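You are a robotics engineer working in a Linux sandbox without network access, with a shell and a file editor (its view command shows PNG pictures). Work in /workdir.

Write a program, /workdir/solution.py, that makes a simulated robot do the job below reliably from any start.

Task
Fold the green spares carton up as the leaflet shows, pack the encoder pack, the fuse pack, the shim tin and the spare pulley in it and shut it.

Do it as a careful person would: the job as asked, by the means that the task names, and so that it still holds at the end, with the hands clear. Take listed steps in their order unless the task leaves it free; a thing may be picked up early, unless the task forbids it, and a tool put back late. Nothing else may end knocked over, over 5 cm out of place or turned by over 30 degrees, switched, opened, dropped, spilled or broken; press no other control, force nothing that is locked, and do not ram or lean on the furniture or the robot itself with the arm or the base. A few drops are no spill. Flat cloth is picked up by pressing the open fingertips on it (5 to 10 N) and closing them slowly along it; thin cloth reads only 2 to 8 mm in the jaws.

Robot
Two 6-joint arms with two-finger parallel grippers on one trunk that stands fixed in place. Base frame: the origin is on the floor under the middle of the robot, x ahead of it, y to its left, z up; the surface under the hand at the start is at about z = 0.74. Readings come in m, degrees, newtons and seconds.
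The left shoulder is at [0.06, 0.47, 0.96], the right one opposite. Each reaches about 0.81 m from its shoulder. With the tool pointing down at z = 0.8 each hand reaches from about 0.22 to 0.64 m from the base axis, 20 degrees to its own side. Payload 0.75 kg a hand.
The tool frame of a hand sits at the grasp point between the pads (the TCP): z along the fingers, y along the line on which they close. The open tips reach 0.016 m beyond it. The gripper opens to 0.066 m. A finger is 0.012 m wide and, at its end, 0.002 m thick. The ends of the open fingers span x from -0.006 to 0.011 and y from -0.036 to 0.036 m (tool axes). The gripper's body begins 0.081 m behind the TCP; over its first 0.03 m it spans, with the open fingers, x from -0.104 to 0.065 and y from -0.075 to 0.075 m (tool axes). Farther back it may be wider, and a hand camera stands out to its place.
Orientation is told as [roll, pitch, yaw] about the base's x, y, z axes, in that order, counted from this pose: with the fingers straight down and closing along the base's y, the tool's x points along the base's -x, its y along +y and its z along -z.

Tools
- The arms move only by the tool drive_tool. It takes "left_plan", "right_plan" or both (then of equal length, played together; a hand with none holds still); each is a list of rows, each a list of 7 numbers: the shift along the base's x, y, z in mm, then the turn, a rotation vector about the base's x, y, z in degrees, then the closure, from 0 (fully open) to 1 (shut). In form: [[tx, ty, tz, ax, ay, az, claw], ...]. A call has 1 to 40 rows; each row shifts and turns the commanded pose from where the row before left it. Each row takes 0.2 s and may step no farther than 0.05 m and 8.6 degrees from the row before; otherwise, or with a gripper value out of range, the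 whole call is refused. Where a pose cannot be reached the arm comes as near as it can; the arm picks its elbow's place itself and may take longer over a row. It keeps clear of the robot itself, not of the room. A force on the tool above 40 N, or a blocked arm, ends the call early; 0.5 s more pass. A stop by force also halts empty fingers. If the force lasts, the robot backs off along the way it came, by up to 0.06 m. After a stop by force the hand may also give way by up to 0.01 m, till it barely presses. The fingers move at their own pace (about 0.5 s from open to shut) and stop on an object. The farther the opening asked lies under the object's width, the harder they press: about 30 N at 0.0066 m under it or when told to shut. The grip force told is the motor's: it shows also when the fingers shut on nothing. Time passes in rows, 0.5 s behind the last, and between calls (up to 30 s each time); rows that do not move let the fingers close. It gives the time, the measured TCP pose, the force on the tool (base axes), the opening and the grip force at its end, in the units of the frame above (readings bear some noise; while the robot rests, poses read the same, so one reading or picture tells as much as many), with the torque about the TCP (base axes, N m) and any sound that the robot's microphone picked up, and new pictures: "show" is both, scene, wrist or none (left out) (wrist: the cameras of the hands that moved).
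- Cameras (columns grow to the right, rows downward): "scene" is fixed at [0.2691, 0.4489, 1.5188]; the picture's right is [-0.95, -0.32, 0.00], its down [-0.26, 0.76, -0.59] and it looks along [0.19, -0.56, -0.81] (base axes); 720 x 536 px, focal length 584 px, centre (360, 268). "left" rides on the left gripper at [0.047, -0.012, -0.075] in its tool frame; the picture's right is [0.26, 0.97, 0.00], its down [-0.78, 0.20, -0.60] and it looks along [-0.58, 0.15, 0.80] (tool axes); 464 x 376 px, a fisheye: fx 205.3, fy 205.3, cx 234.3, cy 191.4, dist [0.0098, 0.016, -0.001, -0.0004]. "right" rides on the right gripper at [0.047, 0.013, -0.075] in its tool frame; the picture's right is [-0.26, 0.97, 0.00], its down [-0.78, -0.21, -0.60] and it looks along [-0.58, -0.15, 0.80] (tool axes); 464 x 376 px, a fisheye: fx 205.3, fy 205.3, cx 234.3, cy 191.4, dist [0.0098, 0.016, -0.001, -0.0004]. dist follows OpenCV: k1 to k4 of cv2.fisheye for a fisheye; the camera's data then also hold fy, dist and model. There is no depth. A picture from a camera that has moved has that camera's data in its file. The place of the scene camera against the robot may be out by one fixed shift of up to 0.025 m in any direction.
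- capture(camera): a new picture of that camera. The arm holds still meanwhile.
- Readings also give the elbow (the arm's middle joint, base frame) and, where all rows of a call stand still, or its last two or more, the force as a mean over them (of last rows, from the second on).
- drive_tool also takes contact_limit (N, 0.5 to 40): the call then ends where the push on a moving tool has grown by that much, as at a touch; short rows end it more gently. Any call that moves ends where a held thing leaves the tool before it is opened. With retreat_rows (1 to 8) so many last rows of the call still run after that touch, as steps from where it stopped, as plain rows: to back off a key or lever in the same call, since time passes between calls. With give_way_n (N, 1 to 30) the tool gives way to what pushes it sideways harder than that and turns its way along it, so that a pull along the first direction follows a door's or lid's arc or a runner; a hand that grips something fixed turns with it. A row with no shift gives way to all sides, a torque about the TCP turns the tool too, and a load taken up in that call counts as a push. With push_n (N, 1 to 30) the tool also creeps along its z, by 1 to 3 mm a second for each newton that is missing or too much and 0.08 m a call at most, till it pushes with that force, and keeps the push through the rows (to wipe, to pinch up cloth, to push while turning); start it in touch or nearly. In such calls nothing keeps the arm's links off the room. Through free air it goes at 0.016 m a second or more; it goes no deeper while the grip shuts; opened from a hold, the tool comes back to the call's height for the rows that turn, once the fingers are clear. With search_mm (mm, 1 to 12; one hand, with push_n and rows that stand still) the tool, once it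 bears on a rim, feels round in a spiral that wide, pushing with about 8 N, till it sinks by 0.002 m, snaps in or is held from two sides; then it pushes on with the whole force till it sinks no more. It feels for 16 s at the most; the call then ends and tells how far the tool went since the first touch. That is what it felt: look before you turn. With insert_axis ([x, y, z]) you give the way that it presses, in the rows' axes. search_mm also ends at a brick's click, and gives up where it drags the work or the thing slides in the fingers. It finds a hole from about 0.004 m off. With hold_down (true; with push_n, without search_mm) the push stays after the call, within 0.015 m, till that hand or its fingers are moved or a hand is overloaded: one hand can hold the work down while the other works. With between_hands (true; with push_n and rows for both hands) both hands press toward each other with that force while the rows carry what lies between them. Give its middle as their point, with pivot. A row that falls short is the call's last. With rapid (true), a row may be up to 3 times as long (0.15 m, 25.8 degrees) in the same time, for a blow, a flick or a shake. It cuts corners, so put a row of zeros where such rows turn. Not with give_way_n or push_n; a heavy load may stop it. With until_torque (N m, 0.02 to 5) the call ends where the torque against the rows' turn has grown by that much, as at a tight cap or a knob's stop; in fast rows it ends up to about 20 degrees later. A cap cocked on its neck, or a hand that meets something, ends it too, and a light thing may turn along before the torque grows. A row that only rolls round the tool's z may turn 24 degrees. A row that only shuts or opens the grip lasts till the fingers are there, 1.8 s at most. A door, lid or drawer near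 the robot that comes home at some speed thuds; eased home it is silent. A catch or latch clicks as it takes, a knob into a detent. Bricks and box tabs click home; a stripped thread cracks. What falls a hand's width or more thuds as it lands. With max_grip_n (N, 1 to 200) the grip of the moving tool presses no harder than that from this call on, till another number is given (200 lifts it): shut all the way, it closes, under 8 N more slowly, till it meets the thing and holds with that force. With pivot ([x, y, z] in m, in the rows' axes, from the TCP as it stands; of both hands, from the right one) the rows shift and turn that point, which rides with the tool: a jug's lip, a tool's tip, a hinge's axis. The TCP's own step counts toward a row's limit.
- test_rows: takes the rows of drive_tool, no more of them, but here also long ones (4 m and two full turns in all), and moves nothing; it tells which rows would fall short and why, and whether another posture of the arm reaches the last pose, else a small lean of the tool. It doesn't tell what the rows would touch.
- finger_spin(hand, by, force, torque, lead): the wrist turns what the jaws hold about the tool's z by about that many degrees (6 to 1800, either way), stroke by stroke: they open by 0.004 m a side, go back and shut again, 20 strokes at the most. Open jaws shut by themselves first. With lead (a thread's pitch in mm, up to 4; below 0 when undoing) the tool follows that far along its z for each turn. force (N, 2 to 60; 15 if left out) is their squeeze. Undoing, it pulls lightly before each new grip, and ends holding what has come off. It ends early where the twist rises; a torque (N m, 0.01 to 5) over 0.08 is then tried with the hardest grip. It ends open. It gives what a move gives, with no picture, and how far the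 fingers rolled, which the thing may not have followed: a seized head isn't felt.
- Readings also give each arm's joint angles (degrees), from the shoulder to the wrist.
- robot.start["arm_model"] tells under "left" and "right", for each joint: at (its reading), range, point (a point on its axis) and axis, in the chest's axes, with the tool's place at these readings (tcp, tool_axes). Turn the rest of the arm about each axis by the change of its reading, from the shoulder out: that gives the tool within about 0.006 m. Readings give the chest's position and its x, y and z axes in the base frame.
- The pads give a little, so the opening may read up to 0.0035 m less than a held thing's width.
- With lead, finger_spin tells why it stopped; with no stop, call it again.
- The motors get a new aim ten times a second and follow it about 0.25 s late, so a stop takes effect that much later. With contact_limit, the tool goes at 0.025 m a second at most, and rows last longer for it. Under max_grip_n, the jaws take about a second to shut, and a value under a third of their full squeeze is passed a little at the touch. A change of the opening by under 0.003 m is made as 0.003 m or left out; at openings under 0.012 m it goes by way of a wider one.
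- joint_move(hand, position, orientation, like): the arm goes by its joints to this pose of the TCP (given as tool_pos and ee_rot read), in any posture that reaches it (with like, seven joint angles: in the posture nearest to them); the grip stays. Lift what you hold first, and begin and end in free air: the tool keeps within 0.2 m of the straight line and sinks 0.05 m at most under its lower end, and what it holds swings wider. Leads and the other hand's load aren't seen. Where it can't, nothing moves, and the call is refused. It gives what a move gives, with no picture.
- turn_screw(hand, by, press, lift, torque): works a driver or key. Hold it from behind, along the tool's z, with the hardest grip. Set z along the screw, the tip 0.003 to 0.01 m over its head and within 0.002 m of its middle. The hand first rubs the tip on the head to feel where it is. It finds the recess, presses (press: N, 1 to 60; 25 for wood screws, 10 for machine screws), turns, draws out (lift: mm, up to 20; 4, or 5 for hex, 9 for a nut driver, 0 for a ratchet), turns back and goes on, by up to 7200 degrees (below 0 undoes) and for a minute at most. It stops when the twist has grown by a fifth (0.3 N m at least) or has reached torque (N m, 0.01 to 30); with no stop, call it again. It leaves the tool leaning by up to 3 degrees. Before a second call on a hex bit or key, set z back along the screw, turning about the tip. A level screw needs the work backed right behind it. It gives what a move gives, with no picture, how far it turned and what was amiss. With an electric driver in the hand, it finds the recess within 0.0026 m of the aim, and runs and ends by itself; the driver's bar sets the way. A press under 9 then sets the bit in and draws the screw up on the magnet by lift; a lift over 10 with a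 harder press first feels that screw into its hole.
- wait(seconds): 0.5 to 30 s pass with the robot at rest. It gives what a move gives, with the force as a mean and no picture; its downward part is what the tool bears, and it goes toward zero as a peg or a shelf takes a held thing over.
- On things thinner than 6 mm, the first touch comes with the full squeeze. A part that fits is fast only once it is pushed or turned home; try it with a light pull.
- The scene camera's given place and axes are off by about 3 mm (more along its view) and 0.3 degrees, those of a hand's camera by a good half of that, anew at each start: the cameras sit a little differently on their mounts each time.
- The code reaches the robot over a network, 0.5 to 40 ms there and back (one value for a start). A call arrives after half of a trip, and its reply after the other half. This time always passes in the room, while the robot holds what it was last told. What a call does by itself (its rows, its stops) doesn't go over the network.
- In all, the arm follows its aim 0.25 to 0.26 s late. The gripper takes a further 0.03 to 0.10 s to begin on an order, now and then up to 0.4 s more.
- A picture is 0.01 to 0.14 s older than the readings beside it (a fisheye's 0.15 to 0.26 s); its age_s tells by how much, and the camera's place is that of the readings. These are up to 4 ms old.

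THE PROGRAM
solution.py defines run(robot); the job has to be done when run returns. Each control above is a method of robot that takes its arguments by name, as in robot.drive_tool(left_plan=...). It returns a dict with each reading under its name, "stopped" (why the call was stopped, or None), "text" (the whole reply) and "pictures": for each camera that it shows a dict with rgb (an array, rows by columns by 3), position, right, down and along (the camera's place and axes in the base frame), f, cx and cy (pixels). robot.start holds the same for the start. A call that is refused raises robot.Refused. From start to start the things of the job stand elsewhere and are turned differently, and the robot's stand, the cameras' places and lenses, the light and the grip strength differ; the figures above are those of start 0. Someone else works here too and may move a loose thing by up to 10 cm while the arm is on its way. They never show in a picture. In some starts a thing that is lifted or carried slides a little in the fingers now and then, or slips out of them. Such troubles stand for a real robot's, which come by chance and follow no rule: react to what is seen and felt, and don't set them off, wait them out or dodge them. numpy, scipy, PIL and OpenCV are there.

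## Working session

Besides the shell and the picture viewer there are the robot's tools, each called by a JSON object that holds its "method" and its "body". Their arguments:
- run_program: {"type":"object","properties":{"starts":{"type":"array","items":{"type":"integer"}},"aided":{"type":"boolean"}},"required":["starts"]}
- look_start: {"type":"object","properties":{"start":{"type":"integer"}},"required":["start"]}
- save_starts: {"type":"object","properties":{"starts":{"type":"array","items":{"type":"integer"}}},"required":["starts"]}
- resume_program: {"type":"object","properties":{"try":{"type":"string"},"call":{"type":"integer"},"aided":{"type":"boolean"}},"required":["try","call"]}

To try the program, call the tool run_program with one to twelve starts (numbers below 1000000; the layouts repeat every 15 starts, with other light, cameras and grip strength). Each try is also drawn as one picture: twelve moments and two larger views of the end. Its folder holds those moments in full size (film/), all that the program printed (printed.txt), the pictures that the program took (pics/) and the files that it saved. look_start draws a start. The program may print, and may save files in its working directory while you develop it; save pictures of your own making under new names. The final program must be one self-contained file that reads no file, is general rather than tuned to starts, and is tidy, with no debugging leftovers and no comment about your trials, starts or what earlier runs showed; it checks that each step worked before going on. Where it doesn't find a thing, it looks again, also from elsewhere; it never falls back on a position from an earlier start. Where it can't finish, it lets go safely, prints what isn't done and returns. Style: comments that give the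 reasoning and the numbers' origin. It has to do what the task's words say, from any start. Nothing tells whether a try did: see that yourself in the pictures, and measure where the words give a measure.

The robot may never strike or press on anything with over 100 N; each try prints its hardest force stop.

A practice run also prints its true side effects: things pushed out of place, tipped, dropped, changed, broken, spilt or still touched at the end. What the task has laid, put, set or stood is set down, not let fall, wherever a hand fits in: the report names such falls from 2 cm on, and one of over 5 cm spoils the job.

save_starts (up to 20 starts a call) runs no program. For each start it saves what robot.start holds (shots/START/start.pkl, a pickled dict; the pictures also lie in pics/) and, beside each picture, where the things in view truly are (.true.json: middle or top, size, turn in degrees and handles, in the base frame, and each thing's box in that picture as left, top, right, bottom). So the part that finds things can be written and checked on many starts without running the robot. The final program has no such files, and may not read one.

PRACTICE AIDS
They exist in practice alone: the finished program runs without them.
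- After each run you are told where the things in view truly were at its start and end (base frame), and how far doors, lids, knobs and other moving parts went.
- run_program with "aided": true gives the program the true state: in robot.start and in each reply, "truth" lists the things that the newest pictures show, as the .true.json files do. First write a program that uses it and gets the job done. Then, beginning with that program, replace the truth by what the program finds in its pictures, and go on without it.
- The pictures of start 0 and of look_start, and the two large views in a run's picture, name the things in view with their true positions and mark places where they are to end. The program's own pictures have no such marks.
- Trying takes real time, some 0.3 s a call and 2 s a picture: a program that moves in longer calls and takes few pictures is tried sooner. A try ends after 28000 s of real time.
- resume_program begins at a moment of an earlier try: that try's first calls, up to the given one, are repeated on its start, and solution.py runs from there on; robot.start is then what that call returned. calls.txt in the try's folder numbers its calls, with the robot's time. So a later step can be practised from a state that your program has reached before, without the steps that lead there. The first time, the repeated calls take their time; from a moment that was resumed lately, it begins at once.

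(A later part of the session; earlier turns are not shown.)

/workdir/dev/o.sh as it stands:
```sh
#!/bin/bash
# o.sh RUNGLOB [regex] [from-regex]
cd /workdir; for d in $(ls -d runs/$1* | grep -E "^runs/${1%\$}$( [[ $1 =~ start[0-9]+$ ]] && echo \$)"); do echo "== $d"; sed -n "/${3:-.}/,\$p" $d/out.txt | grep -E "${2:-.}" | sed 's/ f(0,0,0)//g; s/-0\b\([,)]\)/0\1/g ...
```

{"method": "resume_program", "body": {"try": "052_start13", "call": 316, "aided": true}}

```text
start 13: the program ran to its end; ended at 824 s after 166 calls; force stops 0; side effects: none; picture: runs/058_start13/film.png
truly, at the start (base frame, m): green spares carton middle [0.401, -0.005, 0.741], turned -90.0 degrees; encoder pack middle [0.282, 0.165, 0.749], turned -58.0 degrees; green spares carton inside top [0.403, -0.005, 0.743], turned -90.0 degrees; fuse pack middle [0.343, -0.231, 0.749], turned -85.0 degrees; shim tin middle [0.512, -0.162, 0.749], turned 178.0 degrees; spare pulley middle [0.508, 0.212, 0.748], turned -80.0 degrees; green spares carton left front ear middle [0.315, 0.108, 0.741], turned to -0.0 degrees (shut 90.0, open 0.0); green spares carton left side middle [0.4, 0.109, 0.741], turned to 0.0 degrees (shut 90.0, open 0.0); green spares carton front wall middle [0.318, -0.005, 0.741], turned to -0.0 degrees (shut 90.0, open 0.0); green spares carton wall top middle [0.293, -0.005, 0.741], turned to -0.0 degrees (shut 90.0, open 0.0); green spares carton inner wall middle [0.269, -0.005, 0.741], turned to 0.0 degrees (shut 90.0, open 0.0); green spares carton left back ear middle [0.483, 0.109, 0.741], turned to 0.0 degrees (shut 90.0, open 0.0); green spares carton right front ear middle [0.316, -0.118, 0.741], turned to -0.0 degrees (shut 90.0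, open 0.0); green spares carton right side middle [0.402, -0.118, 0.741], turned to 0.0 degrees (shut 90.0, open 0.0); yellow tray middle [0.405, 0.32, 0.752], turned -180.0 degrees; green spares carton back wall middle [0.484, -0.004, 0.741], turned to -0.0 degrees (shut 90.0, open 0.0)
truly, at the end (base frame, m): green spares carton middle [0.356, -0.002, 0.741], turned -87.0 degrees; encoder pack middle [0.351, 0.041, 0.752], turned 3.0 degrees; green spares carton inside top [0.357, -0.002, 0.743], turned -87.0 degrees; fuse pack middle [0.383, -0.049, 0.752], turned 3.0 degrees; shim tin middle [0.375, -0.327, 0.749], turned -173.0 degrees; spare pulley middle [0.541, 0.251, 0.748], turned -80.0 degrees; scrap tray middle [0.505, -0.32, 0.754], turned -90.0 degrees; green spares carton left side middle [0.351, 0.088, 0.763], turned to 91.7 degrees (shut 90.0, open 0.0); roller spacer middle [0.455, -0.48, 0.807], turned -90.0 degrees; roller pulley middle [0.455, -0.48, 0.787], turned -90.0 degrees; green spares carton left lid wing middle [0.471, 0.087, 0.827], turned to 103.0 degrees (shut 90.0, open 0.0); green wheel middle [0.455, -0.48, 0.826], turned -90.0 degrees; roller bearing middle [0.455, -0.48, 0.774], turned -90.0 degrees; roller spacer middle [0.455, -0.48, 0.845], turned -90.0 degrees; green spares carton left back ear middle [0.409, 0.067, 0.762], turned to 92.3 degrees (shut 90.0, open 0.0); orange wheel middle [0.455, -0.48, 0.863], turned -90.0 degrees
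truly, parts that move: green spares carton left front ear turns from 90 (shut) to 0 (open) degrees: -0 at the start, -0 to 89.9 on the way, 89.6 at the end; green spares carton left side turns from 90 (shut) to 0 (open) degrees: 0 at the start, 0 to 91.7 on the way, 91.7 at the end; green spares carton front wall turns from 90 (shut) to 0 (open) degrees: -0 at the start, -0 to 90.5 on the way, 89.3 at the end; green spares carton wall top turns from 90 (shut) to 0 (open) degrees: -0 at the start, -0 to 90.5 on the way, 87.8 at the end; green spares carton inner wall turns from 90 (shut) to 0 (open) degrees: 0 at the start, 0 to 91.7 on the way, 91.3 at the end; green spares carton left back ear turns from 90 (shut) to 0 (open) degrees: 0 at the start, 0 to 92.6 on the way, 92.3 at the end; green spares carton right front ear turns from 90 (shut) to 0 (open) degrees: -0 at the start, -0 to 89.9 on the way, 89.6 at the end; green spares carton right side turns from 90 (shut) to 0 (open) degrees: 0 at the start, 0 to 91.7 on the way, 91.7 at the end
```

```bash
cd /workdir; W=200 dev/o.sh 058_start13 '>>|MARK|FAIL|CRASH|STOP|END|packed' | cut -c1-210 | tail -42
```

```text
== runs/058_start13
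   >> #0 pin_lid:1607 r m0.86 fix(-1.1,4.8,-3.3,-2.1,1.9,-0.1) true (308,12,-3) est (2.4,6.1,-0.1)  lbe=92 rbe=92 fw=89~85 bw=10
   >> #1 dwell true (310,11,-4) est None tilt 10 lbe=92 rbe=92 bw=10
   >> #2 fold_flap:1636 l m0.84 fix(-0.6,1.0,-1.9,1.6,-0.9,-1.0) true (309,11,-4) est (-0.8,3.0,-0.6)  lbe=92 rbe=92 fw=89~85 bw=10 lf=0~77
MARK tuck call 339 t 587.1
   >> #3 fold_wing:1652 l m0.56 fix(-2.6,-0.4,-2.3,0.8,0.2,-1.5) true (309,11,-4) est (1.8,2.7,-0.3)  lbe=92 rbe=92 fw=89~85 bw=10 lf=0~77
   >> #4 pin_lid:1607 r m0.70 fix(-4.2,0.6,-4.0,-2.1,3.0,-1.1) true (309,11,-4) est (2.0,2.6,-0.3)  lbe=92 rbe=92 fw=89~84 bw=10 lf=0~74
   >> #5 dwell true (308,9,-3) est None tilt 10 lbe=92 rbe=91 bw=10 llw=172
   >> #6 fold_flap:1636 l m0.80 fix(-0.2,0.6,-1.6,1.0,-1.8,-1.3) true (307,9,-3) est (1.3,1.7,-1.3)  lbe=92 rbe=91 fw=89~84 bw=10 llw=103 lf=0~75
MARK wing1 call 366 t 628.7
   >> #7 fold_wing:1652 r m0.56 fix(-1.3,1.0,0.8,2.6,3.3,-1.0) true (307,9,-3) est (1.7,-1.8,-1.9)  lbe=92 rbe=91 fw=89~84 bw=10 llw=103 lf=0~75
   >> #8 pin_lid:1607 l m0.66 fix(-3.5,-4.9,-3.9,1.9,-0.8,-1.4) true (307,9,-3) est (1.9,-1.5,-1.7)  lbe=92 rbe=91 fw=89~83 bw=10 llw=103 lf=0~72
   >> #9 dwell true (307,11,-4) est None tilt 10 lbe=92 rbe=91 bw=10 llw=103 rlw=172
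   >> #10 fold_flap:1636 r m0.83 fix(1.0,-2.6,-1.3,-2.3,0.7,-0.8) true (306,11,-4) est (-2.1,1.9,1.3)  lbe=92 rbe=91 fw=89~83 bw=10 llw=103 rlw=103 lf=0~73
MARK wing2 call 395 t 676.7
   >> #11 grip_front:1545 r m0.76 fix(-1.1,-1.7,-1.9,-2.2,-0.0,-0.7) true (306,11,-4) est (-1.7,5.2,0.4)  lbe=92 rbe=91 fw=89~83 bw=10~5 llw=103 rlw=103 lf=0~73
   >> #12 raise_back_wall:1692 l m0.73 fix(-3.6,0.1,-3.1,1.9,1.4,-1.8) true (309,12,-4) est (-0.4,2.0,-0.3)  lbe=92 rbe=91 fw=90~83 bw=10 llw=103 rlw=103 lf=0~73
   >> #13 dwell true (307,13,-4) est None tilt 2 lbe=92 rbe=91 bw=68 l=5 llw=103 rlw=103
   >> #14 get_behind_lid:1676 l m0.79 fix(-2.2,-0.5,-2.7,1.9,0.2,-1.3) true (309,12,-4) est (1.0,1.8,-0.6)  lbe=92 rbe=91 fw=90~83 bw=33 llw=103 rlw=103 lf=0~73
   >> #15 dwell true (313,9,-6) est None  lbe=92 rbe=91 bw=91 l=8 llw=103 rlw=103
   >> #16 raise_back_wall:1701 l m0.60 fix(-2.4,0.2,-5.5,1.8,0.6,-1.3) true (313,9,-6) est (-1.5,3.1,-0.5)  lbe=92 rbe=91 fw=90~83 bw=47 llw=103 rlw=103 lf=1~73
MARK back call 424 t 737.0
MARK pushed call 429 t 747.4
   >> #19 pack:1727 l m0.81 fix(-2.0,0.1,-0.4,0.6,-1.4,-1.6) true (355,-2,3) est (0.1,-1.2,-1.6)  lbe=92 rbe=91 fw=89~83 bw=47 llw=103 rlw=103 lf=1~73
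   >> #20 pack:1730 l m0.77 fix(-1.1,-0.7,-0.8,1.3,-1.5,-1.4) true (355,-2,3) est (-1.6,-1.0,-1.3)  lbe=92 rbe=91 fw=89~85 bw=47 llw=103 rlw=103 lf=1~72
packed encoder pack [ 0.1 46.6 -1.7] 0.6736390084379826
MARK penc call 458 t 788.6
   >> #22 pack:1727 r m0.78 fix(0.0,-2.2,-0.8,-1.9,0.7,-1.4) true (355,-2,3) est (-3.6,3.4,1.1)  lbe=92 rbe=91 fw=89~85 bw=47 llw=103 rlw=103 lf=1~72
   >> #23 pack:1730 r m0.79 fix(0.4,-0.6,-1.1,-2.3,0.8,-0.8) true (356,-2,3) est (-7.5,4.7,1.3)  lbe=92 rbe=91 fw=89~85 bw=46 llw=103 rlw=103 lf=1~71
packed fuse pack [ 29.  -47.2   1.7] 0.7686121846050953
MARK pfus call 476 t 814.0
[824] pack:1722 R(379,-326,46) e(0.0,0.0,0.0) F(1,1,-1) w24/0 STOP stopped in row 5 (right hand): the held thing left the tool; the commanded pose is now the measured one 
FAIL stopped in row 5 (right hand): the held thing left the tool; the commanded pose is now the measured one 865
END t=824 calls=482 pics=25 real=240 cpu=6 from 17:02:47
```

```bash
cd /workdir; cat dev/rl.py | head -30; W=170 dev/o.sh 058_start13 . | sed -n '3,18p;$!d'; W=170 dev/o.sh 058_start13 . | tail -9; python3 dev/rl.py "'058_start13',2" "'058_start13',16"
```

```text
# re-run a logged look: rl.py RUN idx [unsure expr] [angles expr]  -> /tmp/m.png with the model drawn
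import sys,pickle,glob,time
src=''.join(open(f).read() for f in sorted(glob.glob('/workdir/src/[a-c]_*.py'))); exec(src)
np.set_printoptions(precision=1,suppress=True,linewidth=200)
def relook(run,i,unsure=None,angles={}):
    p=pickle.load(open(glob.glob(f'/workdir/runs/{run}*')[0]+'/log.pkl','rb'))[i]
    v=View(p['pic'],p['tcp'],p['mount'],p['guess'],(4,4,3,2,2,1.5)); c=Carton(*p['carton']); c.angles.update(angles)
    moved,un=p.get('args',(True,())); un=un if unsure is None else unsure; t=time.time()
    f=locate(c,v,(6,6,3) if moved else (1,1,.5),un); tr=p.get('true')
    if f is None: sh=c.copy(); search(sh,[v],(108,108,30)); f=locate(sh,v,(20,20,6),un); print('searched')
    print(run,i,f'm{v.match:.2f} {time.time()-t:.1f}s',v.fix,f and f.pose-(tr[0] if tr else 0),f and {n:(round(f.angles[n]),tr and round(tr[1][n])) for n in un})
    im=p['pic']['rgb'].copy(); im=cv2.resize((255*(im/255)**.75).astype('u1'),None,fx=1.5,fy=1.5); d=cv2.resize(draw(f or c,v)*255,None,fx=1.5,fy=1.5)>127
    for q in visible_edges(f or c,v).pixel: cv2.circle(im,(int(q[0]*1.5+.75),int(q[1]*1.5+.75)),2,(255,255,0),-1)
    im[cv2.morphologyEx(d.astype('u1'),cv2.MORPH_GRADIENT,np.ones((2,2),'u1'))>0]=(255,0,255); return im
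def show(ims,cols=2):
    ims=ims+[0*ims[0]]*(-len(ims)%cols); cv2.imwrite('/tmp/m.png',np.vstack([np.hstack(ims[i:i+cols]) for i in range(0,len(ims),cols)])[...,::-1])
if __name__=='__main__':
    show([eval('relook('+a+')') for a in sys.argv[1:]])
[546] fold_tuck:1644 L(249,62,4) e(-1.2,-1.1,1.1) F(-8,5,3) w66/0 
[552] pin_lid:1607 R(146,5,50) e(0.4,0.3,1.7) F(0,-1,3) w50/0 
   >> #0 pin_lid:1607 r m0.86 fix(-1.1,4.8,-3.3,-2.1,1.9,-0.1) true (308,12,-3) est (2.4,6.1,-0.1)  lbe=92 rbe=92 fw=89~85 bw=10
[554] pin_lid:1608 R(147,5,17) e(-0.4,0.4,0.8) F(-6,-7,3) w50/0 
[555] press_down:1180 R(148,7,16) e(-0.3,1.8,3.6) F(-6,-6,6) w50/0 
[556] press_down:1180 R(148,6,13) e(0.4,0.6,0.8) F(3,3,4) w50/0 
[558] press_down:1181 R(149,5,7) e(1.3,0.3,4.0) f(0,0,-6) F(-5,-5,14) w50/0 
[559] press_down:1185 R(149,4,6) e(-0.8,-0.9,-0.8) f(0,0,-20) F(8,8,17) w50/0 
[561] fold_flap:1628 L(230,42,20) e(-17.0,-20.9,0.7) f(-7,0,4) F(4,-2,-5) w66/0 
[561] fold_flap:1629 L(212,43,20) e(-22.4,-19.4,-7.1) f(-8,0,1) F(10,-7,-6) w66/0 R(149,4,6) e(-0.5,-1.7,-0.9) f(4,0,-20) F(2,7,18) w50/0 
[562] fold_flap:1629 L(211,54,22) e(-11.6,-7.8,-7.8) f(-4,0,-1) F(11,-6,-6) w66/0 R(149,4,6) e(-0.5,-1.6,-0.9) f(2,0,-20) F(5,9,18) w50/0 
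[563] fold_flap:1629 L(206,62,21) e(-5.2,-0.0,-7.6) f(-2,1,-1) F(13,-7,-6) w66/0 R(149,4,6) e(-0.6,-1.6,-0.8) f(2,1,-20) F(1,2,19) w50/0 
[564] fold_flap:1629 L(205,66,21) e(-0.5,3.2,-5.7) f(-1,1,0) F(13,-6,-5) w66/0 R(149,4,6) e(-0.6,-1.6,-0.8) f(2,1,-20) F(-3,1,18) w50/0 
[565] fold_flap:1629 L(205,64,23) e(-1.1,1.8,-3.3) f(-2,2,2) F(9,-4,-5) w66/0 R(149,4,6) e(-0.6,-1.6,-0.8) f(2,1,-20) F(3,6,17) w50/0 
   >> #1 dwell true (310,11,-4) est None tilt 10 lbe=92 rbe=92 bw=10
[576] fold_flap:1632 L(243,63,23) e(-0.1,0.2,0.9) F(-11,5,3) w66/0 
[813] pack:1737 R(-9,-190,111) e(0.7,0.3,1.0) F(6,5,-3) w66/0 
MARK pfus call 476 t 814.0
[816] pick_up:1095 R(380,-334,59) e(-0.8,-0.6,-1.1) F(0,0,4) w66/0 
[818] pick_up:1108 R(379,-328,26) e(-0.4,-0.9,-0.7) F(2,0,3) w62/0 
[819] pick_up:1109 R(378,-327,4) e(-1.3,-0.2,-1.0) F(2,0,3) w62/0 
[822] pick_up:1112 R(378,-327,4) e(-1.6,-0.2,-1.2) F(0,0,5) w39/8 
[824] pack:1722 R(379,-326,46) e(0.0,0.0,0.0) F(1,1,-1) w24/0 STOP stopped in row 5 (right hand): the held thing left the tool; the commanded pose is now the measured one
FAIL stopped in row 5 (right hand): the held thing left the tool; the commanded pose is now the measured one 865
END t=824 calls=482 pics=25 real=240 cpu=6 from 17:02:47
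058_start13 2 m0.84 0.3s [-0.6  1.  -1.9  1.6 -0.9 -1. ] [-0.8  3.  -0.6] {'tuck': (77, 0)}
058_start13 16 m0.60 0.3s [-2.4  0.2 -5.5  1.8  0.6 -1.3] [-1.5  3.1 -0.5] {'back wall': (47, 47)}
```

View /tmp/m.png

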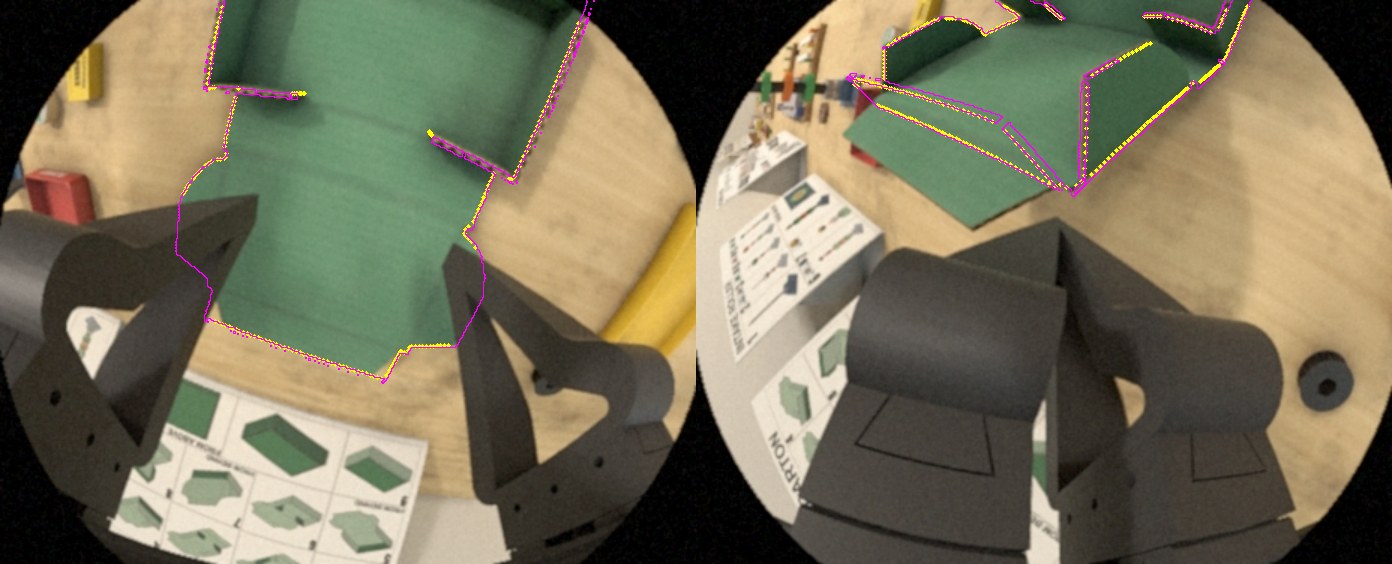

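```bash
cd /workdir; W=190 dev/o.sh 052_start13 . 'MARK in' | sed -n '2,62p' | cut -c1-175; diff <(sed -n '/^def fold_flap/,/^def fold_wing/p' runs/052_start13/solution.py) <(sed -n '/^def fold_flap/,/^def fold_wing/p' solution.py) | grep '^<'
```

```text
MARK in call 298 t 512.4
[513] float_lid:1565 R(-57,0,22) e(-0.9,-1.1,-2.4) F(1,4,1) w20/0 
[516] float_lid:1566 L(233,106,26) e(0.0,0.9,0.5) F(-7,4,4) w66/0 
   >> #1 float_lid:1566 l m0.88 fix(-4.3,-1.9,-2.3,1.0,0.0,-1.7) true (309,17,-1) est (1.4,2.1,-0.2)  lbe=92 rbe=92 fw=89~85
[517] float_lid:1568 L(232,101,10) e(-1.0,-1.0,0.1) F(-8,4,4) w66/0 
[519] float_lid:1569 R(-65,-2,40) e(0.1,0.1,-0.8) F(4,9,-4) w8/33 
[520] float_lid:1570 L(242,62,4) e(-0.6,1.6,0.2) F(-10,6,4) w66/0 
[522] float_lid:1571 R(-66,-5,21) e(-1.3,-3.6,-0.5) f(0,0,-6) F(-3,-11,10) w8/33 
[525] lift_lid:1555 L(223,61,87) e(1.0,1.3,-3.0) f(-1,0,1) F(11,-6,-6) w66/0 
[526] lift_lid:1556 L(202,63,117) e(0.6,2.1,-2.5) f(-1,0,1) F(11,-5,-5) w66/0 R(-66,-4,21) e(-1.5,-2.7,-0.6) f(1,0,-6) F(-5,-11,12) w8/33 
[526] lift_lid:1556 L(201,61,119) e(-0.3,-0.0,-0.3) f(-1,0,2) F(1,1,-5) w66/1 R(-66,-4,21) e(-1.1,-2.7,-0.6) f(1,-1,-6) F(-4,-4,10) w8/33 
   >> #2 dwell true (309,12,-3) est None tilt 5 lbe=92 rbe=92 bw=28 l=12
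[538] lift_lid:1558 L(232,62,70) e(0.3,1.6,-0.4) F(-8,5,3) w66/0 
[540] float_lid:1579 L(246,60,3) e(-0.5,-0.0,-0.3) F(0,0,-4) w65/0 
[542] let_go:1202 R(-64,-3,31) e(0.5,1.1,1.5) F(2,6,-5) w30/0 
[544] let_go:1203 R(-65,-14,91) e(-0.3,-0.1,0.8) F(3,9,-4) w30/0 
   >> #3 float_lid:1581 l m0.71 fix(-1.6,-0.9,-2.4,0.9,-0.4,-0.8) true (308,12,-3) est (2.3,6.6,0.3)  lbe=92 rbe=92 fw=89~85 bw=10
MARK float call 316 t 545.0
[546] fold_tuck:1632 L(249,62,4) e(-1.2,-1.0,1.4) F(-8,4,4) w66/0 
[547] fold_tuck:1632 L(250,62,3) e(-0.3,-0.9,0.2) F(-7,4,4) w66/0 
[554] pin_lid:1594 R(139,4,51) e(1.4,-0.7,2.3) F(1,0,3) w66/0 
   >> #4 pin_lid:1594 r m0.87 fix(-0.1,4.1,-4.2,-1.8,2.8,0.0) true (308,12,-3) est (2.3,6.2,-0.1)  lbe=92 rbe=92 fw=89~85 bw=10
[555] pin_lid:1595 R(140,7,21) e(1.4,2.1,4.6) F(0,-1,4) w66/0 
[556] press_down:1168 R(139,6,14) e(-0.7,1.1,2.0) F(-3,-4,4) w66/0 
[558] press_down:1169 R(141,6,8) e(0.9,1.0,4.7) f(0,0,-6) F(-5,-6,15) w66/0 
[559] press_down:1173 R(140,4,6) e(-1.3,-2.1,-1.9) f(0,0,-20) F(7,9,16) w66/0 
[561] fold_flap:1615 L(250,65,17) e(3.0,2.4,-2.3) f(-7,0,4) F(14,-3,-11) w66/2 
[562] fold_flap:1616 L(235,66,26) e(1.1,3.6,-0.9) f(-8,0,1) F(18,-3,-4) w66/0 R(139,3,6) e(-1.5,-3.4,-2.2) f(4,0,-20) F(-5,0,19) w66/0 
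   >> #5 (1,-1,0) true (309,11,-4) est None tilt 10 lbe=92 rbe=92 bw=10 lf=69
[562] fold_flap:1616 L(220,64,27) e(-1.6,2.2,-2.9) f(-7,-1,-2) F(15,-1,-3) w66/0 R(139,3,5) e(-1.5,-3.3,-2.2) f(4,2,-20) F(-4,-2,19) w66/0 
   >> #6 (2,-2,0) true (309,11,-4) est None tilt 10 lbe=92 rbe=92 bw=10 lf=106
[563] fold_flap:1616 L(204,59,21) e(-6.4,-2.5,-7.4) f(-5,-2,-4) F(16,-4,-3) w66/0 R(139,3,5) e(-1.5,-3.3,-2.2) f(4,4,-20) F(-3,-2,19) w66/0 
   >> #7 (2,-1,2) true (309,11,-4) est None tilt 10 lbe=92 rbe=92 bw=10 lf=146
[564] fold_flap:1616 L(186,51,16) e(-15.2,-11.2,-7.0) f(-3,-1,-4) F(12,-5,-2) w65/0 R(139,3,5) e(-1.5,-3.2,-2.4) f(4,5,-20) F(-7,-7,19) w66/0 
   >> #8 (3,0,4) true (309,11,-4) est None tilt 10 lbe=92 rbe=92 bw=10 lf=162
[565] fold_flap:1616 L(194,64,12) e(0.4,2.5,-3.6) f(1,0,-4) F(10,-5,-2) w65/0 R(139,3,5) e(-1.5,-3.0,-2.3) f(3,5,-20) F(-3,-5,21) w66/0 
   >> #9 (3,0,5) true (309,11,-4) est None tilt 10 lbe=92 rbe=92 bw=10 lf=167
[566] fold_flap:1616 L(195,65,12) e(3.0,2.5,2.7) f(2,0,-3) F(6,-2,0) w66/0 R(139,3,5) e(-1.4,-3.0,-2.3) f(3,6,-20) F(-5,-7,22) w66/0 
   >> #10 (3,-1,4) true (309,11,-4) est None tilt 10 lbe=92 rbe=92 bw=10 lf=166
[566] fold_flap:1616 L(194,65,9) e(2.6,3.1,0.4) f(2,-1,-4) F(6,-2,2) w65/0 R(139,3,5) e(-1.4,-3.0,-2.3) f(4,8,-20) F(-1,-6,20) w66/0 
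   >> #11 (3,-2,3) true (309,11,-4) est None tilt 10 lbe=92 rbe=92 bw=10 lf=171
   >> #12 dwell true (309,11,-4) est None tilt 10 lbe=92 rbe=92 bw=10 lf=171
[578] fold_flap:1618 L(232,64,28) e(0.6,1.0,0.6) F(-10,6,4) w66/0 
[580] fold_flap:1619 L(221,93,105) e(-0.8,-0.1,-2.7) F(13,-6,-4) w66/0 
[583] unpin_lid:1601 R(135,2,48) e(1.1,-1.7,-2.3) F(7,8,-6) w66/0 
[584] unpin_lid:1602 R(120,-17,116) e(0.6,-0.2,0.1) F(8,10,-4) w66/0 
   >> #13 fold_flap:1622 l m0.63 fix(-1.4,-0.7,-1.3,1.8,-0.1,-0.8) true (308,12,-4) est (1.8,6.0,-0.0)  lbe=92 rbe=92 fw=89~85 bw=10 lf=102
MARK tuck call 347 t 585.9
[588] fold_wing:1640 L(152,150,21) e(0.1,0.3,-1.5) F(-7,3,4) w66/0 
   >> #14 fold_wing:1640 l m0.84 fix(-2.2,0.5,-1.7,1.0,0.4,-1.7) true (308,12,-4) est (3.3,3.1,-0.3)  lbe=92 rbe=92 fw=89~85 bw=10 lf=102
[589] fold_wing:1641 L(152,138,6) e(-2.0,-1.6,-0.3) F(-7,3,4) w66/0 
[590] fold_wing:1641 L(153,141,5) e(-0.9,0.7,-1.2) F(-6,3,3) w66/0 
[592] fold_wing:1642 L(161,112,3) e(-0.7,-0.0,-0.1) F(-7,4,3) w66/0 
[594] pin_lid:1594 R(149,-32,51) e(3.0,-2.3,2.0) F(1,1,3) w66/0 
   >> #15 pin_lid:1594 r m0.88 fix(0.1,-0.4,-3.1,-1.0,2.3,-0.9) true (308,12,-4) est (3.3,3.0,-0.3)  lbe=92 rbe=92 fw=89~84 bw=10 lf=102
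[595] pin_lid:1595 R(145,-29,18) e(-2.2,0.8,0.2) F(-5,-5,4) w66/0 
[596] press_down:1168 R(146,-28,13) e(-2.4,1.6,0.6) F(-6,-6,4) w66/0 
[597] press_down:1168 R(148,-29,12) e(-0.4,0.8,0.3) F(-6,-6,3) w66/0 
[598] press_down:1169 R(148,-29,7) e(0.2,1.4,4.0) f(0,0,-6) F(-4,-6,16) w66/0 
[600] press_down:1173 R(148,-29,7) e(-0.0,-0.1,-0.2) f(0,0,-14) F(4,4,12) w66/0 
[601] fold_flap:1615 L(160,104,18) e(-2.2,0.5,-5.3) f(0,-4,3) F(2,4,-11) w66/1 
< def fold_flap(bot, flap, stance, force):
<     bot.servo([push(a) for a in (80, 100, 120, 140, 160, 172)], again=1)
<     bot.move([push(a, 0) for a in range(160, 84, -15)], step=10)
<     bot.glide([To(push(85).at + (0, 15, 40)), To(push(85).at + (-10, 30, 80))], step=20)
<     bot.carton.angles.update({'back wall': 14, name: 100})
<     bot.look(bot.near, unsure={'back wall': (0, 30), name: (0, 125)})
<     if bot.carton.angles[name] < 88:
<         raise Trouble(f'the {name} stands at {bot.carton.angles[name]:.0f} degrees only')
<     pin_lid(bot, 140, 5, 20)
<     fold_flap(bot, 'tuck', stance, 8)
```

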